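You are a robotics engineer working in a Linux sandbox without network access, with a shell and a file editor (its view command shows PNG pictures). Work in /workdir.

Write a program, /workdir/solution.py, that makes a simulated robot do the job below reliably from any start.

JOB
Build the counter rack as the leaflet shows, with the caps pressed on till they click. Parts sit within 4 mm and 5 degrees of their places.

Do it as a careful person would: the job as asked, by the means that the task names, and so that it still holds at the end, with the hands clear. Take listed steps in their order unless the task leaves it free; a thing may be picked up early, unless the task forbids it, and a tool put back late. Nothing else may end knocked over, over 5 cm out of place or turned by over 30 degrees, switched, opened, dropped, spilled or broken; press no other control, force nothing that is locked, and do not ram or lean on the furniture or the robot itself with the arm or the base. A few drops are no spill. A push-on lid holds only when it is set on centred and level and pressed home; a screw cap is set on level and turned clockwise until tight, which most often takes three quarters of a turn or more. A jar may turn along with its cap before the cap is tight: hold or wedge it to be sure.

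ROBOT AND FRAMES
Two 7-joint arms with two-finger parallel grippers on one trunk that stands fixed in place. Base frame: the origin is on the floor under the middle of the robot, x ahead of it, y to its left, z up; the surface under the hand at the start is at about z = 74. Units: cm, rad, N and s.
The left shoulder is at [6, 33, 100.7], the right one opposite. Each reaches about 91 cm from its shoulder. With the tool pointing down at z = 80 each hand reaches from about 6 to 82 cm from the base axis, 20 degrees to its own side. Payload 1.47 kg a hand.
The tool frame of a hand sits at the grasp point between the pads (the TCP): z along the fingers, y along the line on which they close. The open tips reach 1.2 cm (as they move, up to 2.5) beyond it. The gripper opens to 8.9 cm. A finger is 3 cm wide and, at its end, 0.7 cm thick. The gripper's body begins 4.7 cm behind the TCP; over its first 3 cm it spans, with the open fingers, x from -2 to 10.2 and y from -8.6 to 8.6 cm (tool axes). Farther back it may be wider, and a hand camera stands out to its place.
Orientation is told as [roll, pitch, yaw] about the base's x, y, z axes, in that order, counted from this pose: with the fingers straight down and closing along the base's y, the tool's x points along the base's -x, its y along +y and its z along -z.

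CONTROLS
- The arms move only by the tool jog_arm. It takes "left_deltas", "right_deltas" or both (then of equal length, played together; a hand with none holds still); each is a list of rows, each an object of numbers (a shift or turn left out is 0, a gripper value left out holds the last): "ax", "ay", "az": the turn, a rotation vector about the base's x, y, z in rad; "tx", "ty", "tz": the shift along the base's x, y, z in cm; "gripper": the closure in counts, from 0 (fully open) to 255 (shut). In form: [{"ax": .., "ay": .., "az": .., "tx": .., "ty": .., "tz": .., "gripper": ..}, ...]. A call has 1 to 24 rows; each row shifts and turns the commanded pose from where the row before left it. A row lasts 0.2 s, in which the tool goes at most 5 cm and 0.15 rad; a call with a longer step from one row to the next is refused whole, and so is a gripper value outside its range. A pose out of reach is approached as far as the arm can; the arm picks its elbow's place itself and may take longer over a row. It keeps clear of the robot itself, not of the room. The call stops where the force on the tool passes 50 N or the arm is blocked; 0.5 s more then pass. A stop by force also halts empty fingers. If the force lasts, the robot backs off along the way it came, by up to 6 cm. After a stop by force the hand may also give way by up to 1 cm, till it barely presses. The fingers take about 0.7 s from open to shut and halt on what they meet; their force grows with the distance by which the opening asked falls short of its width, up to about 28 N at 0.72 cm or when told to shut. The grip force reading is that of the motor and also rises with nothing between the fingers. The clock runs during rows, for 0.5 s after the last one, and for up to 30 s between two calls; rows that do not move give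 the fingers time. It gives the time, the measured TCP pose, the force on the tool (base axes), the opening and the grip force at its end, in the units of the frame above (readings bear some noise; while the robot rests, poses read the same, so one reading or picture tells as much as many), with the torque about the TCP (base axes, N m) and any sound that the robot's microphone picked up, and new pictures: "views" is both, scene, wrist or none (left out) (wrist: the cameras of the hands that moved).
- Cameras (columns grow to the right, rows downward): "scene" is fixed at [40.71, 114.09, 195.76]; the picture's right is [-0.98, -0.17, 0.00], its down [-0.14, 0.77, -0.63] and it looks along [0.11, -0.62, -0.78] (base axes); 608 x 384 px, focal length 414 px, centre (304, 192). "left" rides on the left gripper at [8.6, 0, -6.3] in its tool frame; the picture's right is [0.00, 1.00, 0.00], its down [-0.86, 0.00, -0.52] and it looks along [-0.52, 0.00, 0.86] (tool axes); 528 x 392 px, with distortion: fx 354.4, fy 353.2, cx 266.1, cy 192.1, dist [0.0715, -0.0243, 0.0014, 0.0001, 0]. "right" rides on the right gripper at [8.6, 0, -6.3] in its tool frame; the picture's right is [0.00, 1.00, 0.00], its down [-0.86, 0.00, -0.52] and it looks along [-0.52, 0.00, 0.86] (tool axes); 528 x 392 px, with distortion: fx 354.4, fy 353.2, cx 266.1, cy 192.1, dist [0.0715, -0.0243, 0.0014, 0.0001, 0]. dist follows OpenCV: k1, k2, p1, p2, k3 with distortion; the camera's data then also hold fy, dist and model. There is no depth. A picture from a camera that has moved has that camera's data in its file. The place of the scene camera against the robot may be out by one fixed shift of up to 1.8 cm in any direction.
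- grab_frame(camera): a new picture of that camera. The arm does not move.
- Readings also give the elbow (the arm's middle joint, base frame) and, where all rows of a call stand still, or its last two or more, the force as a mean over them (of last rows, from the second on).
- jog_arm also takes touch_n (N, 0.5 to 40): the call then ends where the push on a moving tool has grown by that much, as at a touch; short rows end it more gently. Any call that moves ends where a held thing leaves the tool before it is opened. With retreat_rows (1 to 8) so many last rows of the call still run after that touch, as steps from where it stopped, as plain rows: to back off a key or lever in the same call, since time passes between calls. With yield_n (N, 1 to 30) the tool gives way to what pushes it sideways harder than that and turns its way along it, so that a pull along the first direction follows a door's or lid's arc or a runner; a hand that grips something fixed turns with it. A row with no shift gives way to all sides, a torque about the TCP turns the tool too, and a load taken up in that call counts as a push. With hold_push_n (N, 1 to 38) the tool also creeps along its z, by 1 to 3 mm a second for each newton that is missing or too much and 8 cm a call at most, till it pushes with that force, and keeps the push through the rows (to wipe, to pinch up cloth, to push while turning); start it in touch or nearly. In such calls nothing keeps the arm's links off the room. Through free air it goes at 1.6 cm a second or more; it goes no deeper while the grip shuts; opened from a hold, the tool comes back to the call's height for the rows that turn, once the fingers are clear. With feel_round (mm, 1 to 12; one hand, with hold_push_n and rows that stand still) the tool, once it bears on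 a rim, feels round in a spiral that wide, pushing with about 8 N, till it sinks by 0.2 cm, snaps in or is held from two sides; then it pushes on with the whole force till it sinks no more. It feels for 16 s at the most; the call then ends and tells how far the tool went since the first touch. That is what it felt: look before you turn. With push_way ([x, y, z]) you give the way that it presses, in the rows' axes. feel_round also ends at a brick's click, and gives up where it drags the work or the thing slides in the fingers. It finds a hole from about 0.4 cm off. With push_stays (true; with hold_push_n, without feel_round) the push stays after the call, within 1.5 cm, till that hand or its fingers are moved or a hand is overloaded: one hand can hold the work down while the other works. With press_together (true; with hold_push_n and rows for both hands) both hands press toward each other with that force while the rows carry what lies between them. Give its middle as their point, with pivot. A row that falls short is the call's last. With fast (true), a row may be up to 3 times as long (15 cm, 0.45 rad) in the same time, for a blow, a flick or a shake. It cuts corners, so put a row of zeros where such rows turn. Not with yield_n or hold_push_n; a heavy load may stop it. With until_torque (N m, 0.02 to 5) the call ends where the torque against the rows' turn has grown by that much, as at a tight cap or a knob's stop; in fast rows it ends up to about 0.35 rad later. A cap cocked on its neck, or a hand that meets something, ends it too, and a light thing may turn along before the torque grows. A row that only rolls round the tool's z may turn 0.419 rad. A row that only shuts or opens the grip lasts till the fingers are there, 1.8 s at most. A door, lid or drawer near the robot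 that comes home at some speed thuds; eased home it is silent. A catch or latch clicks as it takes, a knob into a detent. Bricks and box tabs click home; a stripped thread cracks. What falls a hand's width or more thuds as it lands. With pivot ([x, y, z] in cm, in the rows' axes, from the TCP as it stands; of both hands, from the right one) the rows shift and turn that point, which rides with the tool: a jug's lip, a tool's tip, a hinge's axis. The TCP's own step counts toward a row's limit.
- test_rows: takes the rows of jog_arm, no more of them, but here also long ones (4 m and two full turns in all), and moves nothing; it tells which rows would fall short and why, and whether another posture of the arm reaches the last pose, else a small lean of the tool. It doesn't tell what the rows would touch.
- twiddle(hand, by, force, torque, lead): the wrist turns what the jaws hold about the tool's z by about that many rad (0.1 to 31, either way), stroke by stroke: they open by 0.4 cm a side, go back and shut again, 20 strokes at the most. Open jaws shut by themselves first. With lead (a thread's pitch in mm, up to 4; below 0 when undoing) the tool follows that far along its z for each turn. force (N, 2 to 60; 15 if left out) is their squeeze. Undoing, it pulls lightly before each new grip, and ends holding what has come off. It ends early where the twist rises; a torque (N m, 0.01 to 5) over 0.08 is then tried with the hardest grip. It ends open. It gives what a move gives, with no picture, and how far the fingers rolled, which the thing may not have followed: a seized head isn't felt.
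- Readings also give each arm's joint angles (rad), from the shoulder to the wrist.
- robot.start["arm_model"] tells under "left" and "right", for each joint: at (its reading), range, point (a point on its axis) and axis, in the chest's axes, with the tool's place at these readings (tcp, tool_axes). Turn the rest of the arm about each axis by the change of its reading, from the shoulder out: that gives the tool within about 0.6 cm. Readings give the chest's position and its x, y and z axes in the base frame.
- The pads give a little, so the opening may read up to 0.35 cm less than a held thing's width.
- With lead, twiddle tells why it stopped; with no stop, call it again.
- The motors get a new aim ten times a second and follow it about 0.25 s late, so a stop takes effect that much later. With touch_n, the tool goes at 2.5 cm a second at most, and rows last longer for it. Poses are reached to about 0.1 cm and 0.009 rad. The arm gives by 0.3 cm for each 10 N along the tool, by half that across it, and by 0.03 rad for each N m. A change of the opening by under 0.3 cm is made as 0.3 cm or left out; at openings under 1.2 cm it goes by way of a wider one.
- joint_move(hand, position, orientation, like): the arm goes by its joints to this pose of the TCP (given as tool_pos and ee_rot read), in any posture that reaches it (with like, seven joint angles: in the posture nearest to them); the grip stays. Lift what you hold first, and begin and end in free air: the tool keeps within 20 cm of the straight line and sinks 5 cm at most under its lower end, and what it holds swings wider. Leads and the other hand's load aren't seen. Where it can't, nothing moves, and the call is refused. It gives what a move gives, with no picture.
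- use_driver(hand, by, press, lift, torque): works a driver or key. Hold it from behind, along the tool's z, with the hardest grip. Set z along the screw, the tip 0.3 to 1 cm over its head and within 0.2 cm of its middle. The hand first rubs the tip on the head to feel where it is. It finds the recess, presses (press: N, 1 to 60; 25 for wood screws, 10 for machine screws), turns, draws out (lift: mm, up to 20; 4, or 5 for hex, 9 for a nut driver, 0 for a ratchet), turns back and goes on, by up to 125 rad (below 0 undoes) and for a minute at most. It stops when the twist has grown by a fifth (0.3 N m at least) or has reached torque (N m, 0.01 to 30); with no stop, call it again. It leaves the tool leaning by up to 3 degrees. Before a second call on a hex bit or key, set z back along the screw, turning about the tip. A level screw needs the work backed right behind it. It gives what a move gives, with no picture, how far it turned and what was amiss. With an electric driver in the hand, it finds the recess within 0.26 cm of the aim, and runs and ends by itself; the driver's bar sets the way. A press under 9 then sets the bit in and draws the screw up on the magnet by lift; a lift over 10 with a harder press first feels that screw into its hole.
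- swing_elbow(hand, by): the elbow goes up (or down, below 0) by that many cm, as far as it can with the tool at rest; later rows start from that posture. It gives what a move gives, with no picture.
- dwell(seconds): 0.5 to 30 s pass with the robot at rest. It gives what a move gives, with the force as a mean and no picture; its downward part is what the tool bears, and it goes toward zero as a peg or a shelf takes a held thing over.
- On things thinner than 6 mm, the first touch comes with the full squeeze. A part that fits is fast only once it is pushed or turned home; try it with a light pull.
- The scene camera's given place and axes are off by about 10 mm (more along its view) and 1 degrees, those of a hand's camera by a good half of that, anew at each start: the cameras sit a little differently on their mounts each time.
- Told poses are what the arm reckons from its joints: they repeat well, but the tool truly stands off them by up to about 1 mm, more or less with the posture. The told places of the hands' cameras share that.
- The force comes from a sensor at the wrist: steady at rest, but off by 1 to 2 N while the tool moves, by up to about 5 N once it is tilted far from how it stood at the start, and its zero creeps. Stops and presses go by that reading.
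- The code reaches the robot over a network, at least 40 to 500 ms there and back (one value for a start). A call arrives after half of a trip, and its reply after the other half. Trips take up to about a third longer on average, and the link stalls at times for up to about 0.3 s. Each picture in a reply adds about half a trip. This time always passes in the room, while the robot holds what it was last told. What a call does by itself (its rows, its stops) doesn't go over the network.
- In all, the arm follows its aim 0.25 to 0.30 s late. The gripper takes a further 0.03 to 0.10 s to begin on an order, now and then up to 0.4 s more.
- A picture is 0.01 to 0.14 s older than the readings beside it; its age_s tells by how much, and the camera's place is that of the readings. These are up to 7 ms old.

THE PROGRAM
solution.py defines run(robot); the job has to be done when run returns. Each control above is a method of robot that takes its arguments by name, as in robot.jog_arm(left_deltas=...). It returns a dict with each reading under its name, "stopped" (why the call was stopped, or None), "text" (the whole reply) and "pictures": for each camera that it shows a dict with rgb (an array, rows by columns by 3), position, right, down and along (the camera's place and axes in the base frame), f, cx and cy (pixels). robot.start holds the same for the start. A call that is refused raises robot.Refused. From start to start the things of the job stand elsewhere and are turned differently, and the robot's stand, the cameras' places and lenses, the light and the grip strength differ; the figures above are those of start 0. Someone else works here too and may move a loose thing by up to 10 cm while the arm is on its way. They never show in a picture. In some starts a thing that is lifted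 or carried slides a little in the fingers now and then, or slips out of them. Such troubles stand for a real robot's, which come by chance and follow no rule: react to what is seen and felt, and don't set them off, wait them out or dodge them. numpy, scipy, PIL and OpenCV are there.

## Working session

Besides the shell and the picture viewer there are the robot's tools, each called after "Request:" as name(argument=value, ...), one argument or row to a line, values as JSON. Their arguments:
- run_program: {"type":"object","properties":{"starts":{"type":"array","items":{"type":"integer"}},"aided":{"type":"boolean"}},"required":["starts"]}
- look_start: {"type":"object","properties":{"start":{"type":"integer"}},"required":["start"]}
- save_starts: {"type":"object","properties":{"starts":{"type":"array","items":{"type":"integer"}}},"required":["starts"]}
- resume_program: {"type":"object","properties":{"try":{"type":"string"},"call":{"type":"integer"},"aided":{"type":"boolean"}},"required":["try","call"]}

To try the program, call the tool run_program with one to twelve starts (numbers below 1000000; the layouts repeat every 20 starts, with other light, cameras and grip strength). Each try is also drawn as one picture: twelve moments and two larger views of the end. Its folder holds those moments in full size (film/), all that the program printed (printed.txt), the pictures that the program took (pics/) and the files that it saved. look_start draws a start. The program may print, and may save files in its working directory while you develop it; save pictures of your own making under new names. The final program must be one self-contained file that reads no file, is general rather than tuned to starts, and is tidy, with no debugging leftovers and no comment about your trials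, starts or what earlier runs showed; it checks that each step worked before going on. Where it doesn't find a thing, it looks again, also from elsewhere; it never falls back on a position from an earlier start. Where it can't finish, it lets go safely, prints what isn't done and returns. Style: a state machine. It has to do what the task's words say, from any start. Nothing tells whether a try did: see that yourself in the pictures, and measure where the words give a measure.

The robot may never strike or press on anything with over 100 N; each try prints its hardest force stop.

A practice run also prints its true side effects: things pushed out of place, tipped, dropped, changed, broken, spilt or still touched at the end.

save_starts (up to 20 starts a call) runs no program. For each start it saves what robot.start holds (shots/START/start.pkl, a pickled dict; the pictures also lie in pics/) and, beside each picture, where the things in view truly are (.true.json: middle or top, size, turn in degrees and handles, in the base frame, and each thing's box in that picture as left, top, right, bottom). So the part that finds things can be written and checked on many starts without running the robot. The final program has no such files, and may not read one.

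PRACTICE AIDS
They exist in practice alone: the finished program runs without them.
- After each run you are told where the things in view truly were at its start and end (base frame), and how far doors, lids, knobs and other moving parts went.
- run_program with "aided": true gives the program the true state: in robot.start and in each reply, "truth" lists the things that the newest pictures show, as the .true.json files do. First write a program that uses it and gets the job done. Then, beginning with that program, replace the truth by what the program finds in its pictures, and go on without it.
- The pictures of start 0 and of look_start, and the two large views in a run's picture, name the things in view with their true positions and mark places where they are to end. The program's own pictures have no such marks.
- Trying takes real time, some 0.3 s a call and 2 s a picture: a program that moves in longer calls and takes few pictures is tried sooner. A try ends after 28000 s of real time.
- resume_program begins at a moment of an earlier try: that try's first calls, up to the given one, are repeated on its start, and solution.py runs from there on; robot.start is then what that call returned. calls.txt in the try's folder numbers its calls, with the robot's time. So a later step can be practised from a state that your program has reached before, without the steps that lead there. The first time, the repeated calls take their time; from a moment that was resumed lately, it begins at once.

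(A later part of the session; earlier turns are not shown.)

```bash
cd /workdir && cat dev/src/40_camera.py dev/src/45_fit.py
```

```text
# --------------------------------------------------------------------------------------
# Pictures
# --------------------------------------------------------------------------------------

def ramp(value, low, high):
    return np.clip((value - low) / (high - low), 0, 1)


def sample(image, pixels):
    """Bilinear look-up at pixel places given as rows by columns by 2."""
    return cv2.remap(image, np.asarray(pixels, np.float32), None, cv2.INTER_LINEAR, borderMode=cv2.BORDER_REPLICATE)


class Camera:
    """What has been learnt about one hand camera: its mounting error and how it shows the table."""

    def __init__(self):
        self.error = pose()
        self.table_tone = np.array([0.14, 0.0, 4.9])

    def classify(self, rgb):
        """For each pixel, how much it looks green, blue, dark, light and wooden."""
        logs = np.log(cv2.GaussianBlur(rgb.astype(np.float32), (0, 0), 0.7) + 8)
        red, green, blue = cv2.split(logs)
        tone = cv2.merge([green - (red + blue) / 2, (blue - red) / 2, (red + green + blue) / 3])
        coarse = cv2.blur(tone, (5, 5))[::4, ::4].reshape(-1, 3)
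        table = coarse[(coarse[:, 0] > 0.085) & (np.abs(coarse[:, 1]) < 0.16) & (coarse[:, 2] > 3.9)]
        if len(table) > 0.04 * len(coarse):
            self.table_tone = np.array([*np.median(table[:, :2], 0), np.percentile(table[:, 2], 55)])
        greenness, blueness, brightness = cv2.split(tone - self.table_tone.astype(np.float32))
        blue, wood = ramp(blueness, 0.12, 0.24), ramp(-blueness, 0.12, 0.22)
        green = (1 - blue - wood) * ramp(greenness / self.table_tone[0], -0.6, -0.3) * ramp(brightness, -1.0, -0.75)
        plain = 1 - blue - wood - green
        dark, light = plain * ramp(-brightness, 0.17, 0.37), plain * ramp(brightness, -0.52, -0.32)
        return [layer.astype(np.float32) for layer in (green, blue, dark, light, wood)]


def pierces(start, ends, boxes):
    """Whether the lines from one start to the ends pass through any of the boxes."""
    rays = ends - start
    rays = np.where(np.abs(rays) < 1e-9, 1e-9, rays)[:, None]
    a, b = (boxes[:, :, 0] - start) / rays, (boxes[:, :, 1] - start) / rays
    enter, leave = np.minimum(a, b).max(2), np.maximum(a, b).min(2)
    return ((enter < leave) & (enter < 1) & (leave > 0)).any(1)


class Lens:
    """The geometry of a picture: where it was taken and how points project into it."""

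    def __init__(self, told, focal, centre, distortion, size, camera, blockers=()):
        self.told, self.focal, self.centre, self.distortion, self.size = told, focal, centre, distortion, size
        self.camera, self.blockers, self.error = camera, list(blockers), pose()

    @property
    def frame(self):
        return self.told @ self.camera.error @ self.error

    def project(self, points):
        """Pixel places of points; points behind or far beside the camera land outside the picture."""
        local = apply(inverse(self.frame), points)
        depth = np.maximum(local[..., 2], 0.5)
        x, y = np.clip(local[..., 0] / depth, -3, 3), np.clip(local[..., 1] / depth, -3, 3)
        k1, k2, p1, p2, k3 = self.distortion
        r2 = np.minimum(x * x + y * y, 1.2)
        gain = 1 + r2 * (k1 + r2 * (k2 + r2 * k3))
        pixels = np.stack([x * gain + 2 * p1 * x * y + p2 * (r2 + 2 * x * x),
                           y * gain + 2 * p2 * x * y + p1 * (r2 + 2 * y * y)], -1) * self.focal + self.centre
        return np.where(local[..., 2:] > 0.5, pixels, -5000.0)

    def holds(self, pixels, margin=2):
        return ((pixels > margin) & (pixels < self.size - 1 - margin)).all(-1)

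    def unblocked(self, points, blockers=()):
        """Whether each point is in plain sight; a blocker is a frame with boxes in it."""
        eye = self.frame[:3, 3]
        free = np.ones(len(points), bool)
        if not len(points):
            return free
        middle = points.mean(0)
        ray, spread = middle - eye, norm(points - middle).max()
        for frame, boxes in [*self.blockers, *blockers]:
            low, high = boxes[:, :, 0].min(0), boxes[:, :, 1].max(0)
            offset = apply(frame, (low + high) / 2) - eye
            if norm(offset - np.clip(offset @ ray / (ray @ ray), 0, 1) * ray) < spread + norm(high - low) / 2:
                back = inverse(frame)
                free[free] = ~pierces(apply(back, eye), apply(back, points[free]), boxes)
        return free


class View(Lens):
    """A picture with its colour classes."""

    def __init__(self, picture, camera, blockers=()):
        axes = np.stack([picture["right"], picture["down"], picture["along"]], 1)
        self.rgb = np.ascontiguousarray(np.asarray(picture["rgb"])[..., :3], np.float32)
        super().__init__(pose(picture["position"], Rotation.from_matrix(axes).as_matrix()),
                         np.array([picture["f"], picture.get("fy", picture["f"])]),
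                         np.array([picture["cx"], picture["cy"]]) - 0.5,
                         np.array(picture.get("dist", np.zeros(5)), float),
                         np.array(self.rgb.shape[1::-1]), camera, blockers)
        self.classes = camera.classify(self.rgb)

    def cover(self, blockers):
        """Which pixels the boxes cover."""
        mask = np.zeros(self.rgb.shape[:2], np.uint8)
        for frame, boxes in blockers:
            for pixels in self.project(apply(frame, box_corners(boxes))):
                if pixels.min() > -4000:
                    cv2.fillConvexPoly(mask, cv2.convexHull(pixels.astype(np.int32)), 1)
        return mask
# --------------------------------------------------------------------------------------
# Fitting a part's edges to pictures
# --------------------------------------------------------------------------------------

Trace = namedtuple("Trace", "index points slopes offsets weights outline")
Fit = namedtuple("Fit", "frame support count")

COLOUR_AXES = np.array([[0.33, 0.34, 0.33], [-1.0, 2.0, -1.0], [-0.6, 0.0, 0.6]], np.float32).T
PROFILE_STEP, SAMPLE_PIXELS = 0.5, 5.0
CANDIDATES = 4


def visible_edges(lens, shape, frame, blockers):
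    """The edge samples that a camera sees: their numbers, places, outward ways and outline flags."""
    points = apply(frame, shape.points)
    rays = lens.frame[:3, 3] - points
    index = np.nonzero(shape.spacing * lens.focal[0] > SAMPLE_PIXELS * norm(rays))[0]
    points, normals, rays, printed = points[index], shape.normals[index] @ frame[:3, :3].T, unit(rays[index]), shape.printed[index]
    facing = dot(normals, rays[:, None])
    facing[printed] = facing[printed, :1] - 0.15
    seen = (facing.max(1) > 0.1) & lens.holds(lens.project(points), 4)
    index, points, normals, rays, facing = (column[seen] for column in (index, points, normals, rays, facing))
    corner = normals.sum(1)
    free = lens.unblocked(points + 0.03 * corner, [(frame, shape.boxes), *blockers])
    outline = facing.min(1) < 0.0
    outward = unit(cross(cross(normals[:, 0], normals[:, 1]), rays))
    outward *= np.where(dot(outward, np.where(shape.printed[index, None], normals[:, 1], corner)) < 0, -1, 1)[:, None]
    bulge = np.where(outline[:, None], outward, corner / math.sqrt(2))
    points = points + shape.bevel * (bulge - corner)
    return index[free], points[free], outward[free], outline[free]


def trace(view, shape, frame, blockers, reach):
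    """Looks across each visible edge of the model for edges in the picture, up to reach pixels off."""
    index, points, outward, outline = visible_edges(view, shape, frame, blockers)
    if not len(index):
        return None
    pixels = view.project(points)
    gradients = (view.project(points[:, None] + 0.01 * np.eye(3)) - pixels[:, None]) / 0.01
    along = unit(np.einsum("ni,nij->nj", shape.tangents[index] @ frame[:3, :3].T, gradients))
    across = along[:, ::-1] * (1, -1)
    slopes = np.einsum("nij,nj->ni", gradients, across)
    sign = np.where(dot(slopes, outward) < 0, -1, 1)[:, None]
    across, slopes = across * sign, slopes * sign

    steps = np.arange(-reach - 2, reach + 2.01, PROFILE_STEP)
    line = pixels[:, None] + steps[:, None] * across[:, None]
    profile = sum(sample(view.rgb, line + shift * along[:, None]) for shift in (-1.6, -0.5, 0.5, 1.6)) / 4 @ COLOUR_AXES
    profile[..., 1:] = cv2.blur(np.ascontiguousarray(profile[..., 1:]), (3, 1)) * 0.6
    change = norm(profile[:, 4:] + profile[:, 3:-1] - profile[:, 1:-3] - profile[:, :-4])
    level = profile[:, 2:-2, 0] + 25
    before, peak, after = change[:, :-2], change[:, 1:-1], change[:, 2:]
    contrast = np.where((peak > before) & (peak >= after) & view.holds(line[:, 3:-3], 1), peak / level[:, 1:-1], 0)
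    best = np.argsort(-contrast, 1)[:, :CANDIDATES]
    before, peak, after, contrast = (np.take_along_axis(v, best, 1) for v in (before, peak, after, contrast))
    offsets = steps[3:-3][best] + PROFILE_STEP * np.clip((after - before) / (4 * peak - 2 * (before + after) + 1e-6), -1, 1)

    own = view.classes[shape.colour]
    inner, outer = (sample(own, pixels[:, None] + (offsets + side)[..., None] * across[:, None]) for side in (-1.6, 1.8))
    likeness = np.where(outline[:, None], (0.15 + 0.85 * inner) * (1 - 0.35 * outer), 0.08 + 0.62 * inner * outer)
    brightening = np.take_along_axis(profile[:, 5:-1, 0] - profile[:, 1:-5, 0], best, 1) > 0
    likeness = np.where(shape.printed[index, None], brightening * ramp(contrast, 0.1, 0.3), likeness)
    weights = contrast ** 2 / (contrast ** 2 + 0.11 ** 2) * likeness
    return Trace(index, points, slopes, offsets, weights, outline)


def motion_slopes(found, centre):
    """Pixels of edge shift for each unit of shift of the part and of turn about the centre."""
    return np.hstack([found.slopes, cross(found.points - centre, found.slopes)])


def associate(offsets, weights, predicted, blur):
    """Soft choice among the picture's edges: for each sample its weight, aim and degree of match."""
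    match = weights * np.exp(-0.5 * ((offsets - predicted[..., None]) / blur) ** 2)
    total = match.sum(-1)
    return total / (total + 0.12), (match * offsets).sum(-1) / (total + 1e-12), match.max(-1)


def moved(frame, step, centre):
    return shifted(turned(frame, step[3:], centre), step[:3])


def on_table(shift, spin):
    """The ways in which a thing that rests on a level surface can be off."""
    return np.diag([shift, shift, 0, 0, 0, spin])[:, [0, 1, 5]]


def any_way(shift, spin):
    return np.diag([shift] * 3 + [spin] * 3)


def fit_pose(views, shape, frame, freedom, blockers=(), reaches=(8, 3), centre=None, starts=24):
    """Moves the model onto the pictures' edges.

    The columns of freedom are the ways in which the pose may be off, each as long as is to be
    expected. The result tells how well the edges match and how many of them are in sight.
    """
    centre = apply(frame, shape.middle) if centre is None else centre
    random = np.random.default_rng(0)
    size = freedom.shape[1]
    state, result = np.zeros(size), Fit(frame, 0.0, 0)
    for number, reach in enumerate(reaches):
        now = moved(frame, freedom @ state, centre)
        found = [t for t in (trace(view, shape, now, blockers, reach) for view in views) if t]
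        if sum(len(t.index) for t in found) < 8:
            return Fit(now, 0.0, 0)
        slopes = np.vstack([motion_slopes(t, centre + (freedom @ state)[:3]) for t in found]) @ freedom
        offsets, weights = np.vstack([t.offsets for t in found]), np.vstack([t.weights for t in found])
        telling = np.concatenate([np.where(t.outline | shape.printed[t.index], 1.0, 0.2) for t in found])
        products = (slopes[:, :, None] * slopes[:, None]).reshape(len(slopes), -1)
        steps = random.normal(size=(starts if number == 0 else max(1, starts // 4), size))
        steps *= np.minimum(1, 0.5 * reach / (np.abs(steps @ slopes.T).mean(1, keepdims=True) + 1e-9))
        steps[0] = 0
        for blur in np.geomspace(max(0.3 * reach, 0.9), 0.7, 9 if reach > 3 else 5):
            share, aim, _ = associate(offsets, weights, steps @ slopes.T, blur)
            share /= (1.5 * blur) ** 2
            information = (share @ products).reshape(-1, size, size) + np.eye(size)
            steps = np.linalg.solve(information, ((share * aim) @ slopes - state)[..., None])[..., 0]
        match = associate(offsets, weights, steps @ slopes.T, 0.8)[2]
        best = np.argmax(match.sum(1) - 0.4 * dot(steps + state, steps + state))
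        state = state + steps[best]
        result = Fit(moved(frame, freedom @ state, centre), match[best] @ telling / telling.sum(), telling.sum())
    return result


Unknown = namedtuple("Unknown", "parts freedom centre")


def adjust(views, unknowns, scenery, reaches, wobble=0.05, mounting=0.0):
    """Refines the poses of several parts together with the pictures' own small errors.

    Each unknown moves its parts as one. With mounting above zero, the cameras' mountings are refined too.
    """
    cameras = list(dict.fromkeys(view.camera for view in views))
    freedoms = ([any_way(mounting, 0.024 * mounting)] * len(cameras) + [any_way(wobble, 0.024 * wobble)] * len(views)
                + [unknown.freedom for unknown in unknowns])
    ends = np.cumsum([freedom.shape[1] for freedom in freedoms])
    columns = np.split(np.arange(ends[-1]), ends[:-1])
    first_view, first_unknown = len(cameras), len(cameras) + len(views)
    parts = list(dict.fromkeys(part for unknown in unknowns for part in unknown.parts))
    everything = list(dict.fromkeys([*parts, *scenery]))
    state = np.zeros(ends[-1])
    for reach in reaches:
        blocks = []
        for (number, view), part in itertools.product(enumerate(views, first_view), parts):
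            found = trace(view, part.shape, part.frame, [other.blocker for other in everything if other is not part], reach)
            if found:
                eye = -motion_slopes(found, view.frame[:3, 3]) @ np.kron(np.eye(2), view.frame[:3, :3])
                motions = {cameras.index(view.camera): eye, number: eye}
                motions.update((k, motion_slopes(found, unknown.centre))
                               for k, unknown in enumerate(unknowns, first_unknown) if part in unknown.parts)
                blocks.append((np.concatenate([columns[k] for k in motions]),
                               np.hstack([motion @ freedoms[k] for k, motion in motions.items()]), found))
        step = np.zeros_like(state)
        for blur in np.geomspace(max(0.4 * reach, 0.9), 0.7, 7):
            information, pull = np.eye(len(state)), -state
            for used, slopes, found in blocks:
                share, aim, _ = associate(found.offsets, found.weights, slopes @ step[used], blur)
                weighted = slopes.T * share / (1.5 * blur) ** 2
                information[np.ix_(used, used)] += weighted @ slopes
                pull[used] += weighted @ aim
            step = np.linalg.solve(information, pull)
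        state = state + step
        changes = [freedom @ step[used] for freedom, used in zip(freedoms, columns)]
        for owner, change in zip([*cameras, *views], changes):
            owner.error = owner.error @ pose(change[:3], turn(change[3:]))
        for unknown, change in zip(unknowns, changes[first_unknown:]):
            for part in unknown.parts:
                part.frame = moved(part.frame, change, unknown.centre)


def calibrate(views, parts, scenery, reaches):
    """Refines the cameras' mountings on parts that rest on the table."""
    adjust(views, [Unknown([part], on_table(1.0, 0.1), part.centre) for part in parts], scenery, reaches, mounting=0.5)
```

```bash
cd /workdir && cat dev/src/70_sight.py dev/src/72_skills.py
```

```text
# --------------------------------------------------------------------------------------
# Looking over the whole table
# --------------------------------------------------------------------------------------

STATIONS = np.array([((32, 10, 128), (60, 6, 78)), ((62, 12, 126), (66, -4, 78)), ((42, 26, 134), (46, 22, 78)),
                     ((68, 26, 128), (68, 40, 78)), ((54, 66, 126), (64, 36, 78)), ((30, 44, 130), (60, 46, 78))], float)
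INVENTORY = {DECK: 2, BEAM: 4, HOLDER: 1, LEAFLET: 1, UPRIGHT: 4, CAP: 4}
LOOKING_OPENING = 1.5


def clear_the_view(arm):
    if abs(arm.opening - LOOKING_OPENING) > 0.4:
        arm.set_opening(LOOKING_OPENING)


def tour(cell, stray):
    """Pictures of the table from high over it, each hand on its own side, up to so far off the stations."""
    views = []
    for arm in cell.free_arms:
        clear_the_view(arm)
        for eye, target in STATIONS * (1, arm.side, 1):
            eye = eye + stray * cell.random.uniform((-1, -1, -0.5), (1, 1, 0.2))
            if go_to_best(arm, viewing_tools(eye, target, 12)):
                views.append(arm.look())
    return views


def eyes_round(cell, target, distances, elevations, count):
    """Camera places on all sides of a point."""
    azimuth, elevation, distance = cell.random.uniform(*zip((0, 360), elevations, distances), (count, 3)).T
    return target + distance[:, None] * (heading(azimuth * DEG) * np.cos(elevation * DEG)[:, None] + np.outer(np.sin(elevation * DEG), Z))


def share_in_sight(eyes, points, blockers):
    """For each camera place, the share of the points that nothing hides."""
    hidden = np.zeros((len(points), len(eyes)), bool)
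    for frame, boxes in blockers:
        back = inverse(frame)
        hidden |= [pierces(point, apply(back, eyes), boxes) for point in apply(back, points)]
    return 1 - hidden.mean(0)


def look_round(cell, target, count, elevations=(45, 85)):
    """Pictures of one spot from several sides."""
    views = []
    for arm in itertools.islice(itertools.cycle(cell.free_arms), count):
        eyes = eyes_round(cell, target, (30, 42), elevations, 80)
        costs = 6 * (1 - share_in_sight(eyes, target + 6 * CORNERS[1::2] * (1, 1, 0.2), cell.blockers()))
        for view in views:
            costs += 6 * ramp(norm(eyes - view.frame[:3, 3]), 22.0, 5.0)
        if go_to_best(arm, viewing_tools(eyes, target, 4), np.repeat(costs, 4)):
            clear_the_view(arm)
            views.append(arm.look())
    return views


def is_seen(cell, part, views, freedom=any_way(0.05, 0.004)):
    """False if the pictures show the part's place without it."""
    fit = fit_pose(views, part.shape, part.frame, freedom, cell.blockers(part), (4, 2))
    return fit.support > 0.8 * GOOD_SUPPORT or fit.count < 15


def find_plinth(cell, views):
    """The plinth's frame; the cameras' mountings are set right on it."""
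    guesses = usual_guesses(Chart(views), PLINTH)
    if guesses:
        frame = max(guesses, key=lambda guess: guess[0])[1][0]
        plinth = Part(PLINTH, fit_pose(views, PLINTH, frame, on_table(1.0, 0.05), reaches=(14, 8)).frame)
        errors = [arm.camera.error for arm in cell.arms]
        calibrate(views, [plinth], [], (16, 10, 6, 3, 2))
        if fit_pose(views, PLINTH, plinth.frame, on_table(0.1, 0.01), reaches=(2,)).support > 0.8 * GOOD_SUPPORT:
            return plinth.frame
        for arm, error in zip(cell.arms, errors):
            arm.camera.error = error
    raise Setback("the plinth is not to be seen")


def still_there(cell, part, views):
    """Refits a loose part; false if the pictures show its place without it."""
    freedom = on_table(0.3, 0.03) if part.level else any_way(0.2, 0.02)
    fit = fit_pose(views, part.shape, part.frame, freedom, cell.blockers(part), (4, 2))
    if fit.support > GOOD_SUPPORT:
        part.frame = fit.frame
    return fit.support > 0.8 * GOOD_SUPPORT or fit.count < 15


def missing(cell, shape):
    return INVENTORY[shape] - sum(part.shape is shape for part in cell.parts)


def take_stock(cell, views, hints=()):
    """Adds the parts that the pictures show and that were not known yet; hints are parts where they may be."""
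    chart = Chart(views, tall=[part for part in cell.rack if part.shape is UPRIGHT])
    shelves = [part.frame[2, 3] + RIB + 0.3 for part in cell.rack if part.shape is DECK]
    for shape in INVENTORY:
        if missing(cell, shape):
            frames = [hint.frame for hint in hints if hint.shape is shape]
            cell.parts += find(chart, shape, missing(cell, shape), cell.parts, frames, shelves)
            if shape in (BEAM, CAP):
                calibrate(views, [part for part in cell.parts if part.level and part.shape not in (LEAFLET, HOLDER)],
                          cell.parts, (4, 2))


# --------------------------------------------------------------------------------------
# Looking at the work
# --------------------------------------------------------------------------------------

CLOSE_REACHES, SURE_SUPPORT = (16, 6, 2), 0.5
LOOKOUT_DIP = 10 * DEG


def share_in_picture(tools, points):
    """For each tool pose, the share of the points that its camera shows clear of the fingers."""
    cameras = tools @ CAMERA
    across, down, depth = np.moveaxis((points - cameras[:, None, :3, 3]) @ cameras[:, :3, :3], -1, 0)
    return ((np.abs(across) < 0.66 * depth) & (np.abs(down + LOOKOUT_DIP * depth) < 0.32 * depth)).mean(1)


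def watch(worker, part, points, coming=()):
    """Yields pictures of these points of a part, taken by the free hand, each across the line of sight of the last.

    The free hand keeps out of the postures that the worker is coming to.
    """
    cell, observer, target = worker.cell, worker.other, points.mean(0)
    blockers = [*cell.blockers(part), *cell.robot_blockers(observer)[1:]]
    distances = 0.9 * norm(points - target).max() + np.array([18.0, 32.0])
    eye = apply(observer.tool, CAMERA[:3, 3])
    seen = share_in_sight(eye[None], points, blockers) * share_in_picture(observer.tool[None], points)
    if seen[0] > 0.6 and norm(eye - target) < distances[1] + 4.0 and observer.opening < 2 * LOOKING_OPENING:
        yield observer.look()
    else:
        eye = apply(worker.tool, CAMERA[:3, 3])
    while True:
        eyes = eyes_round(cell, target, distances, (10, 70), 600)
        eyes = eyes[norm(eyes - observer.kinematics.shoulder) < 76]
        costs = (10 * (1 - share_in_sight(eyes, points, blockers)) + 0.1 * norm(eyes - target)
                 + 8 * (unit(eyes - target) @ unit(eye - target)) ** 2)
        for batch in np.array_split(np.argsort(costs), 3):
            tools = viewing_tools(eyes[batch], target, 6, LOOKOUT_DIP)
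            if go_to_best(observer, tools, np.repeat(costs[batch], 6) + 10 * (1 - share_in_picture(tools, points)), coming):
                break
        else:
            return
        clear_the_view(observer)
        eye = apply(observer.tool, CAMERA[:3, 3])
        yield observer.look()


def slid(part, distances):
    """The part's frame and, if it is long and thin, that frame slid along its length."""
    if part.shape not in (UPRIGHT, BEAM):
        return [part.frame]
    along = part.frame[:3, np.argmax(np.diff(part.shape.bounds))]
    return [part.frame] + [shifted(part.frame, sign * distance * along) for distance in distances for sign in (-1, 1)]


def sight_loose(arm, part):
    """Refits a part that lies before the hand."""
    standing = part.shape is UPRIGHT and abs(part.frame[2, 2]) > 0.5
    freedom = on_table(0.5, 0.06) if part.level else any_way(0.25, 0.02)
    fit = best_fit([arm.look()], part.shape, slid(part, () if standing else (1.5, 3.0, 4.5, 6.0)), freedom,
                   arm.cell.blockers(part), CLOSE_REACHES, trust=1.1)
    if fit.support < GOOD_SUPPORT:
        raise Lost(part, "is no longer where it was")
    part.frame = fit.frame


def is_askew(arm):
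    """Whether the load is held by its edges and not by two faces."""
    return np.abs(arm.grip[1, :3]).max() < math.cos(9 * DEG) and arm.load.shape is not DECK


def play_in_hand(arm):
    """How the load may be off in the fingers: it slides and swivels between the pads, and a thin wall sags."""
    sag, swivel = {DECK: (0.05, 0.06), CAP: (0.005, 0.008)}.get(arm.load.shape, (0.015, 0.06))
    freedom = np.kron(np.eye(2), arm.tool[:3, :3]) @ np.diag([0.35, 0.2, 0.35, sag, swivel, sag])
    if is_askew(arm):
        freedom = np.column_stack([freedom, np.r_[0, 0, 0, 0.15 * arm.load.frame[:3, 2]]])
    return Unknown([arm.load], freedom, arm.tool[:3, 3])


def play_of_rack(cell):
    """How the rack may be off: as a whole on the table, each upright about its foot, and each other part."""
    plinth, *others = cell.rack
    return [Unknown(cell.rack, on_table(0.2, 0.006), plinth.centre)] + [
        Unknown([part], np.diag([0, 0, 0, 0.012, 0.012, 0.02])[:, 3:], part.frame[:3, 3]) if part.shape is UPRIGHT
        else Unknown([part], any_way(0.08, 0.02 if part.shape is CAP else 0.005), part.centre) for part in others]


def sight_rack(cell, views, wanted):
    """Refits the rack, and makes sure of the plinth and of the wanted parts."""
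    adjust(views, play_of_rack(cell), cell.parts, (12, 6), wobble=0.1)
    for part in dict.fromkeys([cell.rack[0], *wanted]):
        if not is_seen(cell, part, views):
            raise Lost(part, "is no longer where it was")


def sight_load(arm, views):
    """Finds how the load sits in the fingers: much as it did, or else slid and swivelled further."""
    (part,), freedom, centre = play_in_hand(arm)

    def search(frames, trust=1.03):
        return best_fit(views, part.shape, frames, freedom, arm.cell.blockers(part), CLOSE_REACHES, centre, trust)

    fit = search(slid(part, (0.9, 1.8, 2.7, 3.6)))
    if fit.support < SURE_SUPPORT:
        fit = search([fit.frame] + [shifted(turned(part.frame, angle * DEG * arm.tool[:3, 1], centre), arm.tool[:3, :3] @ shift)
                                    for angle in range(-40, 41, 8) for shift in 1.2 * np.array([0 * X, X, -X, Z, -Z])])
    if part.shape is UPRIGHT:
        fit = search([fit.frame @ alike for alike in UPRIGHT.alike], trust=1.06)
    if fit.support < GOOD_SUPPORT:
        raise Setback(f"the {part.shape.name} is not to be seen in the fingers")
    arm.hold(part, fit.frame)


def sight_work(arm, points, bearers=(), coming=()):
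    """Refits the load together with the parts that are to bear it; tells whether the free hand had a view."""
    cell, views = arm.cell, list(itertools.islice(watch(arm, arm.load, points, coming), 2))
    if views:
        if bearers:
            sight_rack(cell, views, bearers)
        sight_load(arm, views)
        adjust([*views, arm.look()], [play_in_hand(arm), *(play_of_rack(cell) if bearers else ())], cell.parts, (8, 4, 2), wobble=0.15)
        arm.hold(arm.load, arm.load.frame)
    return bool(views)


def sight_seated(cell, place, views):
    """How far the part in a place is off its seat, by these pictures."""
    part = place.part
    part.frame = place.goal()
    adjust(views, [Unknown([part], any_way(0.3, 0.03), part.centre), *play_of_rack(cell)], cell.parts, (10, 5, 2), wobble=0.15)
    return place.misfit(part.frame, place.goal()) if is_seen(cell, part, views) else np.inf
# --------------------------------------------------------------------------------------
# Skills: taking up, handing over, putting in place
# --------------------------------------------------------------------------------------

SEATED = 0.4
PRESS_FORCES = (26.0, 32.0, 38.0)


def widest_opening(space, tool, width):
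    """The widest opening that the hand has room for on its way to the grasp."""
    tools = np.array([backed(tool, distance) for distance in np.linspace(0, HOVER, 7)])
    openings = width + np.array([3.6, 2.8, 2.0, 1.5, FINGER_ROOM])
    gaps = np.array([space.hand_gaps(tools, hand_solid(width + 0.9, opening)).min() for opening in openings])
    return openings[np.argmax(gaps >= min(0.5, gaps[-1] - 0.01))]


def pinched_frame(arm, part, tool):
    """Where the part is once the fingers have centred it; the opening tells whether they have turned it too."""
    spins = np.arange(-45, 46, 3 if part.shape in (UPRIGHT, CAP) and abs(tool[2, 1]) < 0.1 else 45) * DEG
    turned_tools = pose(rotation=turn(np.outer(spins, Z))) @ tool
    widths = np.abs(turned_tools[:, :3, 1]) @ np.diff(part.shape.hull[0])[:, 0]
    return arm.tool @ inverse(turned_tools[np.argmin(np.abs(widths - arm.opening) + 0.3 * np.abs(spins))])


def grasp(arm, part, tool, width):
    """Moves in from the hover and shuts the fingers; tells whether they hold the part."""
    opening = arm.opening
    if not all(arm.advance(backed(part.frame @ tool, distance)) for distance in (0.6 * HOVER, 0.0)):
        return False
    arm.set_opening(0.0)
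    narrowest = min(width, np.diff(part.shape.hull[0]).min() if part.shape is not CAP else CAP_WIDTH)
    if not max(0.4 * narrowest, narrowest - 0.45) < arm.opening < width + 0.5:
        arm.set_opening(opening)
        return False
    arm.hold(part, pinched_frame(arm, part, tool) if part.shape in (UPRIGHT, CAP) else arm.tool @ inverse(tool))
    return True


def take_up(pick):
    _, arm, part, tool, width, joints = pick
    aim = part.frame @ tool
    go_to_start(arm, postures_along(arm, joints, [aim, raised(aim, LIFT)]))
    arm.set_opening(widest_opening(arm.cell.space(arm), aim, width))
    sight_loose(arm, part)
    if norm((part.frame @ tool - aim)[:3, 3]) > 1.0:
        raise Lost(part, "has been shifted")
    if not grasp(arm, part, tool, width):
        raise Lost(part, "did not come between the fingers")
    arm.way_back = [raised(arm.aim, LIFT)]
    arm.withdraw()


def hand_over(giver, tool, width, postures):
    taker, part = giver.other, giver.load
    go_to_start(giver, [postures[0]])
    aim = part.frame @ tool
    sight_work(giver, apply(part.frame, part.shape.corners[:8]))
    if is_astray(aim, part.frame @ tool):
        raise Setback(f"the {part.shape.name} has slid in the fingers")
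    taker.set_opening(width + 2.0)
    taker.travel(postures[1])
    if not grasp(taker, part, tool, width):
        raise Setback(f"the {taker.name} hand did not get hold of the {part.shape.name}")
    taker.way_back = []
    giver.way_back = [backed(giver.aim, HOVER)]
    giver.let_go(2.0)
    giver.withdraw()


def is_astray(planned, needed):
    """Whether the tool would have to leave its planned pose by so much that the plan no longer holds."""
    shift, spin = difference(planned, needed)
    return norm(shift) > 2.0 or norm(spin) > 10 * DEG


class Placing:
    """Puts an arm's load into a place in the rack, while the other hand watches."""

    def __init__(self, arm, place, plan):
        self.arm, self.place, self.drop, self.part = arm, place, plan.drop, arm.load
        self.clicks_before = arm.cell.clicks
        arm.hold(self.part, self.part.frame @ inverse(plan.symmetry))
        self.planned = [self.carrying(step.frame) for step in self.way]
        seated = self.carrying(self.end)
        self.postures = postures_along(arm, plan.joints, [*self.planned[1:], seated, *way_out(place, seated)])

    @property
    def way(self):
        return self.place.way_in(self.place.goal())

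    @property
    def end(self):
        """The frame in which the load is to be let go."""
        return raised(self.place.goal(), self.drop)

    @property
    def height(self):
        return self.part.frame[2, 3] - self.end[2, 3]

    @property
    def points(self):
        return apply(self.part.frame, self.place.key_points())

    def carrying(self, frame):
        """The tool pose that brings the load to a frame."""
        return frame @ inverse(self.arm.grip)

    def run(self, wary):
        self.bring_in(wary)
        self.seat()
        self.release()
        self.check()
        self.arm.withdraw()

    def look(self):
        if not sight_work(self.arm, self.points, [bearer.part for bearer in self.place.bearers], self.postures):
            raise Setback(f"the {self.arm.other.name} hand has no view of the {self.place.name}")

    def line_up(self, number):
        """Brings the load to this step of its way by sight; a large correction is looked at again."""
        for _ in range(3):
            self.look()
            aim = self.way[number].frame
            if is_astray(self.planned[number], self.carrying(aim)):
                raise Setback(f"the {self.part.shape.name} has slid in the fingers")
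            off = self.place.misfit(self.part.frame, aim)
            if self.arm.jog(self.carrying(aim)) and off < 0.8:
                return
        raise Setback(f"the {self.place.name} does not line up")

    def bring_in(self, wary):
        go_to_start(self.arm, self.postures)
        for number, step in enumerate(self.way):
            if number and not self.arm.advance(self.carrying(self.way[number].frame)):
                raise Setback(f"the {self.place.name} touched something on its way in")
            if step.look or wary and not number:
                self.line_up(number)

    def seat(self):
        """Lowers the load; if it catches on the way, lifts it and lines it up anew."""
        arm = self.arm
        for _ in range(3):
            arm.way_back.append(arm.aim)
            arm.jog(self.carrying(raised(self.end, 0.0 if self.drop else -0.3)), step=0.3)
            if self.settle():
                return
            arm.jog(arm.way_back.pop(), touch=15.0)
            self.line_up(-1)
        raise Setback(f"the {self.place.name} does not go in")

    def settle(self):
        """Tells whether the lowered load is in. A long part can swivel unfelt, so it is looked at."""
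        self.look()
        return self.place.misfit(self.part.frame, self.end) < SEATED + 0.05

    def release(self):
        arm = self.arm
        arm.way_back = way_out(self.place, arm.aim)[::-1]
        arm.let_go(FINGER_ROOM)
        self.place.fill(self.part)
        arm.jog(arm.way_back.pop(), touch=15.0)

    def check(self):
        """Makes sure that the part has stayed in its seat; before it is given up, it is looked at from another side."""
        views = [self.arm.look()]
        for view in itertools.islice(watch(self.arm, self.part, self.points, self.postures), 2):
            views.append(view)
            if sight_seated(self.arm.cell, self.place, views) < SEATED:
                self.place.fill(self.part)
                return
        raise Lost(self.part, f"does not sit right as the {self.place.name}")


class Plugging(Placing):
    """A part that catches on the rim of its seat is felt into it."""

    loose_height = SEATED

    def settle(self):
        if self.height > self.loose_height:
            self.arm.press_down(12.0, feel_round=4)
        return self.height < self.loose_height


class Capping(Plugging):
    """A cap would slide in the fingers before it clicks, so it is let go and pressed with their shut tips."""

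    loose_height = CAP_DEPTH / 2

    def check(self):
        super().check()
        arm = self.arm
        tips = backed(pose(self.part.frame[:3, 3] + CAP_HEIGHT * Z, arm.aim[:3, :3]), tip_reach(0.0) - 0.4)
        arm.set_opening(0.0)
        if arm.advance(raised(tips, 3.0)) and not arm.advance(raised(tips, -1.0)):
            for force in PRESS_FORCES:
                if arm.cell.clicks == self.clicks_before:
                    arm.press_down(force)
        self.place.clicked = arm.cell.clicks > self.clicks_before


class SettingDown(Placing):
    """Sets the load down on a free spot of the table."""

    def look(self):
        sight_work(self.arm, self.points, (), self.postures)

    def settle(self):
        return self.height < 2 * SEATED

    def check(self):
        sight_loose(self.arm, self.part)


def put_in(arm, place, plan, wary=False):
    way = SettingDown if isinstance(place, Spot) else {UPRIGHT: Plugging, CAP: Capping}.get(place.shape, Placing)
    way(arm, place, plan).run(wary)
```

```bash
cd /workdir && cat dev/src/80_machine.py dev/src/52_detect.py
```

```text
# --------------------------------------------------------------------------------------
# The state machine
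# --------------------------------------------------------------------------------------

PATIENCE = 70


class State(Enum):
    SURVEY = auto()
    CHOOSE = auto()
    PICK = auto()
    ROUTE = auto()
    HAND_OVER = auto()
    INSERT = auto()
    SET_DOWN = auto()
    RECOVER = auto()
    INSPECT = auto()
    GIVE_UP = auto()
    LET_GO = auto()
    LEAVE = auto()
    END = auto()


AFTER_TROUBLE = {State.INSPECT: State.LEAVE, State.GIVE_UP: State.LET_GO, State.LET_GO: State.LEAVE, State.LEAVE: State.END}


class Job:
    """Each state is a method that does its work and returns the next state.

    Trouble leads to RECOVER. Unrest counts the troubles since the last part went in, and makes the
    plans vary; after PATIENCE states in which no part has gone in, the job is given up.
    """

    def __init__(self, robot):
        self.cell = Cell(robot)
        self.places, self.lost, self.cleared, self.stranded = [], [], [], {}
        self.pick_plan = self.handover = self.plan = None
        self.clearing, self.unsure = False, True
        self.idle = self.unrest = self.searches = 0

    def run(self, state=State.SURVEY):
        while state is not State.END:
            self.idle += 1
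            if self.idle == PATIENCE:
                state = State.GIVE_UP
            try:
                state = getattr(self, state.name.lower())()
            except (Setback, Lost) as trouble:
                print(f"{state.name}: {trouble}")
                self.unrest += 1
                if isinstance(trouble, Lost):
                    self.doubt(trouble.part)
                state = AFTER_TROUBLE.get(state, State.RECOVER)

    # What the states ask about the job

    @property
    def place(self):
        """The first place that is still empty."""
        return next((place for place in self.places if not place.part), None)

    @property
    def carrier(self):
        return next((arm for arm in self.cell.arms if arm.load), None)

    def loose(self, *shapes):
        held = [arm.load for arm in self.cell.arms]
        return [part for part in self.cell.parts if part.shape in shapes and not part.done and part not in held]

    def rack_to_come(self, shape):
        """The parts that will have been added by the time that the last one of this shape is in."""
        last = max(number for number, place in enumerate(self.places) if place.shape is shape)
        return [Part(place.shape, place.goal()) for place in self.places[:last + 1] if not place.part]

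    def is_stranded(self, part):
        """Whether the growing rack would put the part out of reach."""
        if part not in self.stranded:
            gone = self.loose(UPRIGHT, part.shape) if part.shape is not CAP else self.loose(*RESTS)
            self.stranded[part] = not np.isfinite(best_pick(self.cell, part, None, gone, self.rack_to_come(part.shape)).cost)
        return self.stranded[part]

    def plan_clearing(self, part):
        """Plans to move the part to a free spot, or first another that is in its way; false if neither can be done."""
        if part in self.cleared:
            return False
        self.pick_plan, self.clearing = best_pick(self.cell, part, unrest=self.unrest), True
        if not np.isfinite(self.pick_plan.cost):
            others = [other for other in self.loose(*RESTS) if other is not part and other not in self.cleared]
            picks = (best_pick(self.cell, other, unrest=self.unrest) for other in obstructions(self.cell, part, others))
            self.pick_plan = next((pick for pick in picks if np.isfinite(pick.cost)), None)
        return self.pick_plan is not None

    # Keeping track of the parts

    def doubt(self, part):
        """Notes that a part has to be looked for. Unless it has been dropped, it is kept clear of till then."""
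        self.unsure = True
        if part.shape is PLINTH:
            return
        self.lost.append(part)
        part.done = False
        for place in self.places:
            if place.part is part:
                place.part = None
        for arm in self.cell.arms:
            if arm.load is part:
                arm.load = None
                self.strike_off([part])

    def strike_off(self, parts):
        self.cell.parts = [part for part in self.cell.parts if part not in parts]

    def look_about(self):
        """Pictures of the whole table and of the spots where parts were lost, taken from safely high up."""
        cell = self.cell
        for arm in cell.arms if self.places else ():
            park(arm)
        self.strike_off(self.lost)
        cell.unseen = [UNSEEN]
        try:
            views = tour(cell, 8.0 if self.unrest else 0.0)
            for part in self.lost[-2:]:
                views += look_round(cell, part.centre * (1, 1, 0) + TABLE * Z, 3)
        finally:
            cell.unseen = []
        return views

    def locate_rack(self, views):
        """Finds the plinth, unless it is seen where it was. Whatever stands on it goes with it."""
        cell = self.cell
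        if not self.places:
            cell.parts.append(Part(PLINTH, find_plinth(cell, views), done=True))
            self.places = rack_places(cell.rack[0])
        elif not still_there(cell, plinth := cell.rack[0], views):
            frames = find_plinth(cell, views) @ PLINTH.symmetry
            plinth.frame = max(frames, key=lambda frame: frame[:3, 0] @ plinth.frame[:3, 0])
            self.stranded.clear()
        for place in self.places:
            if place.part:
                place.fill(place.part)

    def adopt(self):
        """Counts as placed the parts that have been found sitting in an empty place."""
        for place in self.places:
            for part, symmetry in itertools.product(self.loose(place.shape), place.shape.symmetry):
                if not place.part and place.misfit(part.frame @ symmetry, place.goal()) < SEATED:
                    place.fill(part)

    # The states

    def survey(self):
        cell, views = self.cell, self.look_about()
        self.locate_rack(views)
        self.strike_off([part for part in self.loose(*INVENTORY) if not still_there(cell, part, views)])
        take_stock(cell, views, self.lost)
        self.adopt()
        self.lost = [part for part in self.lost if missing(cell, part.shape)]
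        unfound = [shape.name for shape in INVENTORY if missing(cell, shape)]
        self.searches = self.searches + 1 if unfound else 0
        if self.searches % 3:
            raise Setback(f"not yet found: {', '.join(unfound)}")
        self.unsure = False
        return State.ROUTE if self.carrier else State.CHOOSE

    def choose(self):
        cell, place = self.cell, self.place
        if not place:
            return State.INSPECT
        candidates = self.loose(place.shape)
        if not candidates:
            return State.SURVEY if self.searches < 6 else State.GIVE_UP
        stranded = sorted(filter(self.is_stranded, self.loose(*RESTS)), key=lambda part: part in candidates)
        urgent = [stranded.pop()] if stranded and stranded[-1] in candidates else []
        if any(self.plan_clearing(part) for part in stranded):
            return State.PICK
        onward = onward_costs(cell, place)
        if not any(np.isfinite(costs).any() for costs in onward.values()):
            near_by = sorted(self.loose(*RESTS), key=lambda part: norm(part.centre - place.goal()[:3, 3]))
            if any(self.plan_clearing(part) for part in near_by):
                return State.PICK
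            raise Setback(f"there is no way in for the {place.name}")
        for parts in (urgent, candidates):
            picks = [best_pick(cell, part, onward, unrest=self.unrest) for part in parts]
            if any(np.isfinite(pick.cost) for pick in picks):
                self.pick_plan, self.clearing = min(picks, key=lambda pick: pick.cost), False
                return State.PICK
            if any(self.plan_clearing(part) for part in parts):
                return State.PICK
        raise Lost(candidates[0], "is out of reach")

    def pick(self):
        take_up(self.pick_plan)
        self.stranded.pop(self.pick_plan.part, None)
        self.cleared += [self.pick_plan.part] * self.clearing
        return State.ROUTE

    def route(self):
        arm = self.carrier
        if self.clearing or arm.load.shape is not self.place.shape:
            return State.SET_DOWN
        self.plan = plan_placing(arm, [self.place])[0]
        direct = np.inf if is_askew(arm) else self.plan.cost
        if direct > HANDOVER_COST + 3.0 and arm.load.shape in (UPRIGHT, BEAM):
            self.handover = plan_handover(arm, onward_costs(self.cell, self.place), direct - 2.0, self.unrest)
            if self.handover:
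                return State.HAND_OVER
        return State.INSERT if np.isfinite(direct) else State.SET_DOWN

    def hand_over(self):
        hand_over(self.carrier, *self.handover[1:])
        return State.ROUTE

    def insert(self):
        place = self.place
        put_in(self.carrier, place, self.plan, wary=self.unrest > 0)
        print(f"The {place.name} is in.")
        self.idle, self.unrest, self.cleared = 0, 0, []
        return State.CHOOSE

    def set_down(self):
        arm = self.carrier
        shape = arm.load.shape
        onward = onward_costs(self.cell, self.place) if shape is self.place.shape and not self.clearing else None
        put_in(arm, *plan_set_down(arm, self.rack_to_come(shape), onward))
        return State.CHOOSE

    def recover(self):
        for arm in self.cell.arms:
            arm.withdraw()
        self.clearing |= self.unrest % 4 == 0
        return State.SURVEY if self.unsure else State.ROUTE if self.carrier else State.CHOOSE

    def inspect(self):
        """Looks the finished rack over from all round."""
        cell = self.cell
        views = look_round(cell, cell.rack[0].centre + 14 * Z, 4, elevations=(30, 65))
        sight_rack(cell, views, ())
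        for place in self.places:
            if place.misfit(place.part.frame, place.goal()) > SEATED or not is_seen(cell, place.part, views):
                print(f"The {place.name} does not seem to sit right.")
        print("The rack is built.")
        return State.LEAVE

    def give_up(self):
        print("Not done:", ", ".join(place.name for place in self.places if not place.part) if self.places else "the whole rack")
        for arm in self.cell.arms:
            arm.withdraw()
        if self.carrier:
            put_in(self.carrier, *plan_set_down(self.carrier, [], None))
        return State.LEAVE

    def let_go(self):
        """Where the load cannot be taken to a free spot, it is lowered onto what is below."""
        for arm in self.cell.arms:
            arm.withdraw()
            if arm.load:
                arm.advance(raised(arm.aim, TABLE - arm.tool[2, 3]))
                arm.let_go(FINGER_ROOM)
                arm.withdraw()
        return State.LEAVE

    def leave(self):
        for arm in self.cell.arms:
            arm.withdraw()
            park(arm)
        return State.END


def run(robot):
    Job(robot).run()
# --------------------------------------------------------------------------------------
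# Finding the parts in a set of pictures
# --------------------------------------------------------------------------------------

WHOLE_TABLE = np.array([(26.0, 100.0), (-82.0, 82.0)])
GOOD_SUPPORT, NEW_SUPPORT = 0.32, 0.4


class Chart:
    """The pictures laid over one another on level planes: what lies in a plane agrees in all."""

    SCALE, BORDER = 3, 72

    def __init__(self, views, tall=()):
        self.views, self.origin, self.layers = views, WHOLE_TABLE[:, 0], {}
        self.cells = (np.diff(WHOLE_TABLE)[:, 0] // 2).astype(int) + 1
        self.size = self.cells * 2 * self.SCALE
        self.sources = []
        for view in views:
            clear = 1 - cv2.dilate(view.cover([*view.blockers, *(part.blocker for part in tall)]), np.ones((5, 5)))
            clear[[0, -1]] = clear[:, [0, -1]] = 0
            tones = cv2.GaussianBlur(view.rgb @ COLOUR_AXES, (0, 0), 0.8)
            self.sources.append((cv2.merge([*cv2.split(tones), clear.astype(np.float32)]), cv2.merge(view.classes[1:])))

    def place(self, cell):
        return self.origin + (np.asarray(cell) + 0.5) / self.SCALE

    def layer(self, height):
        """Maps of the colour classes, and of the edges by the cosine and sine of twice their way."""
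        if height not in self.layers:
            axes = [start + 2 * np.arange(-1, count + 1) + 1 for start, count in zip(self.origin, self.cells)]
            grid, rim = np.stack(np.meshgrid(*axes, [height], indexing="ij"), -1)[:, :, 0], 2 * self.SCALE
            total, weight = np.zeros((*self.size, 6), np.float32), np.zeros((*self.size, 1), np.float32)
            for view, (tones, classes) in zip(self.views, self.sources):
                pixels = cv2.resize(view.project(grid).astype(np.float32), None, fx=rim, fy=rim)[rim:-rim, rim:-rim]
                flat = sample(tones, pixels)
                clear = cv2.erode(np.ascontiguousarray(flat[..., 3]), np.ones((3, 3)))[..., None]
                gx, gy = (cv2.Sobel(flat, -1, k, 1 - k)[..., :3] / (4 * flat[..., :1] + 100) for k in (0, 1))
                xx, yy, xy = dot(gx, gx), dot(gy, gy), dot(gx, gy)
                edges = cv2.merge([xx - yy, 2 * xy]) / (xx + yy + 0.07 ** 2)[..., None]
                total[..., :4] += sample(classes, pixels) * clear
                total[..., 4:] += edges * clear
                weight += clear
            maps = (total / (weight + 0.2)).transpose(2, 0, 1)
            self.layers[height] = np.pad(maps, ((0, 0), (self.BORDER,) * 2, (self.BORDER,) * 2))
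        return self.layers[height]

    def probes(self, shape, rest):
        """Where to look for the shape's colour, for other colours and for its level edges."""
        coarse = np.isinf(shape.spacing) & ~shape.printed
        points, normals = apply(rest, shape.points[coarse]), shape.normals[coarse] @ rest[:3, :3].T
        upper = normals[..., 2].min(1) > -0.9
        points, normals = points[upper], normals[upper]
        outward = unit((normals * (np.abs(normals[..., 2:]) < 0.9) * (1, 1, 0)).sum(1))
        outer = ~shape.contains(apply(inverse(rest), points + 1.2 * outward - 0.2 * Z)) & (dot(outward, points - rest[:3, 3]) > 0)
        chosen = np.random.default_rng(0).permutation(np.nonzero(outer)[0])[:40]
        points, outward, level = points[chosen], outward[chosen], normals[chosen, :, 2].max(1) > 0.9
        low = np.round(points[:, 2] * 2) / 2
        heights = np.where(points[:, 2] < TABLE + 7, low, 3 * np.round(points[:, 2] / 3))
        return points, outward, level, heights

    def guesses(self, shape, rest):
        """Scores and frames for the shape, lying as in rest but shifted and turned on the level."""
        points, outward, level, heights = self.probes(shape, rest)
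        layers = [self.layer(height) for height in heights]
        period = math.pi if shape is BAR else 2 * math.pi / len(shape.symmetry)
        step = np.clip(0.55 / norm(points[:, :2]).max(), 3 * DEG, 15 * DEG)
        best, best_yaw = np.zeros(self.size, np.float32), np.zeros(self.size, np.float32)
        for yaw in np.arange(0, period, step):
            rotation, score = turn(yaw * Z), np.zeros(self.size, np.float32)
            for point, way, edge, maps in zip(points @ rotation.T, outward @ rotation.T, level, layers):
                terms = [(shape.colour - 1, -0.5, 1.0), (shape.colour - 1, 1.1, -0.6)]
                if edge:
                    terms += [(4, 0.0, way[0] ** 2 - way[1] ** 2), (5, 0.0, 2 * way[0] * way[1])]
                for channel, offset, weight in terms:
                    x, y = (self.BORDER + round(self.SCALE * (point[k] + offset * way[k])) for k in (0, 1))
                    cv2.scaleAdd(maps[channel, x:x + self.size[0], y:y + self.size[1]], weight / len(points), score, score)
            best_yaw[score > best] = yaw
            np.maximum(best, score, out=best)
        peaks = np.argwhere((best >= cv2.dilate(best, np.ones((7, 7)))) & (best > 0.45))
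        return [(best[x, y], pose((*self.place((x, y)), 0), turn(best_yaw[x, y] * Z)) @ rest) for x, y in peaks]


def overlaps(shape, frame, parts, depth=0.5):
    """Whether the shape would reach into the table or into a part; a thing may stand in the holder."""
    others = merged([solid(*part.blocker) for part in parts if part.shape is not HOLDER])
    body = solid(pose(), shape.hull)
    return min(body_gaps(frame[None], body, others)[0], table_gaps(frame[None], body)[0]) < -depth


def levelled(shape, frame):
    """The frame, turned about the shape's middle until its steepest axis is upright."""
    steepest = frame[:3, np.argmax(np.abs(frame[2, :3]))]
    lean = cross(steepest * np.sign(steepest[2]), Z)
    return turned(frame, unit(lean) * math.asin(min(1, norm(lean))), apply(frame, shape.middle))


def settled(views, shape, fit, blockers):
    """The fit, or one that rests squarely on the table if that suits the pictures as well."""
    rest = shape.resting(levelled(shape, fit.frame), TABLE)
    if norm(apply(rest, shape.corners) - apply(fit.frame, shape.corners)).max() > 1.5:
        return fit
    resting = fit_pose(views, shape, rest, on_table(0.5, 0.05), blockers, (5, 2))
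    sunk = apply(fit.frame, shape.corners)[:, 2].min() < TABLE + 0.3
    return resting if resting.support > (0.8 if sunk else 0.97) * fit.support else fit


def evidence(fit):
    return (fit.support - 0.25) * math.sqrt(fit.count)


def best_fit(views, shape, frames, freedom, blockers, reaches=(7, 3, 2), centre=None, trust=1.0):
    """The best of the fits that begin at each of the frames; the first one's evidence counts trust times."""
    if len(frames) > 3:
        fits = [fit_pose(views, shape, frame, freedom, blockers, reaches[:1], centre) for frame in frames[1:]]
        frames = [frames[0], *(fit.frame for fit in sorted(fits, key=evidence)[-3:])]
    first, *others = (fit_pose(views, shape, frame, freedom, blockers, reaches, centre) for frame in frames)
    return max([first, *(fit for fit in others if evidence(fit) > trust * evidence(first))], key=evidence)


def turned_over(shape, frame):
    """The frame, and those in which the shape lies in the same spot with another side up."""
    bottom = apply(frame, shape.corners)[:, 2].min()
    return [shape.resting(frame @ alike, bottom) for alike in shape.alike]


def usual_guesses(chart, shape):
    """Frames at which the shape may stand on the table as it was laid out, each with its variants."""
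    rest = shape.resting(pose(rotation=LEAFLET_LEAN if shape is LEAFLET else np.eye(3)), TABLE)
    spins = pose(rotation=turn(np.outer(np.arange(0, 360, 30 if shape is UPRIGHT else 360) * DEG, Z)))
    return [(score, frame @ spins) for score, frame in chart.guesses(shape, rest)]


def fallen_guesses(chart, shape, heights):
    """Frames at which the shape may have come to lie, on any side and on top of other things."""
    template, rotation = (BAR, turn(X * math.pi / 2)) if shape is UPRIGHT else (shape, np.eye(3))
    rest = pose(-rotation @ shape.middle, rotation)
    return [(score, turned_over(shape, frame)) for height in heights
            for score, frame in chart.guesses(template, template.resting(rest, height))]


def is_double(views, shape, frame, parts):
    """Whether the pictures show a known part of the same kind where the shape would be."""
    twins = [(part.frame, grown(shape.hull, 0.5)) for part in parts if part.shape is shape]
    axis = np.argmax(np.diff(shape.bounds))
    points = apply(frame, shape.middle + np.outer(np.linspace(-0.4, 0.4, 5), np.diff(shape.bounds)[axis] * np.eye(3)[axis]))
    hits = [~view.unblocked(1.3 * points - 0.3 * view.frame[:3, 3], twins) & view.unblocked(points)
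            for view in views if view.holds(view.project(points)).all()]
    return bool(hits) and np.mean(hits) > 0.7


def examine(views, shape, frames, freedom, others):
    """The best fit from these frames; one that does not agree with the other parts has no support."""
    blockers = [part.blocker for part in others]
    fit = fit_pose(views, shape, frames[0], freedom, blockers, (7,))
    if fit.support > 0.5 * GOOD_SUPPORT:
        fit = best_fit(views, shape, frames, freedom, blockers)
    if fit.support > 0.8 * GOOD_SUPPORT:
        fit = best_fit(views, shape, turned_over(shape, fit.frame), freedom, blockers, (5, 3, 2), trust=1.02)
        fit = settled(views, shape, fit, blockers)
        if evidence(fit) < 1.6 or overlaps(shape, fit.frame, others) or is_double(views, shape, fit.frame, others):
            return fit._replace(support=0.8 * GOOD_SUPPORT)
    return fit


def confirm(views, shape, guesses, known, freedom, least):
    """Fits the likeliest guesses and yields the parts that the pictures bear out, till too many have failed."""
    others, patience = list(known), 2.0
    for _, frames in sorted(guesses, key=lambda guess: -guess[0]):
        frames = [frame for frame in frames if not overlaps(shape, frame, others, 0.9)]
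        if frames and not is_double(views, shape, frames[0], others):
            fit = examine(views, shape, frames, freedom, others)
            if fit.support > least:
                others.append(Part(shape, fit.frame))
                yield others[-1]
            elif (patience := patience - 0.04 - fit.support) < 0:
                return


def find(chart, shape, wanted, known, hints=(), shelves=()):
    """Up to so many parts of the shape besides the known ones; hints are frames at which one may be."""
    found = []

    def search(guesses, freedom, least):
        found.extend(itertools.islice(confirm(chart.views, shape, guesses, [*known, *found], freedom, least), wanted - len(found)))

    search([(0, [frame]) for frame in hints], any_way(0.8, 0.08), NEW_SUPPORT)
    if len(found) < wanted:
        search(usual_guesses(chart, shape), np.diag([0.6, 0.6, 0.3, 0.004, 0.004, 0.15]), GOOD_SUPPORT)
    if len(found) < wanted and len(shape.alike) > 1:
        search(fallen_guesses(chart, shape, [*TABLE + np.arange(4.0), *shelves]), any_way(0.7, 0.08), NEW_SUPPORT)
    return found
```

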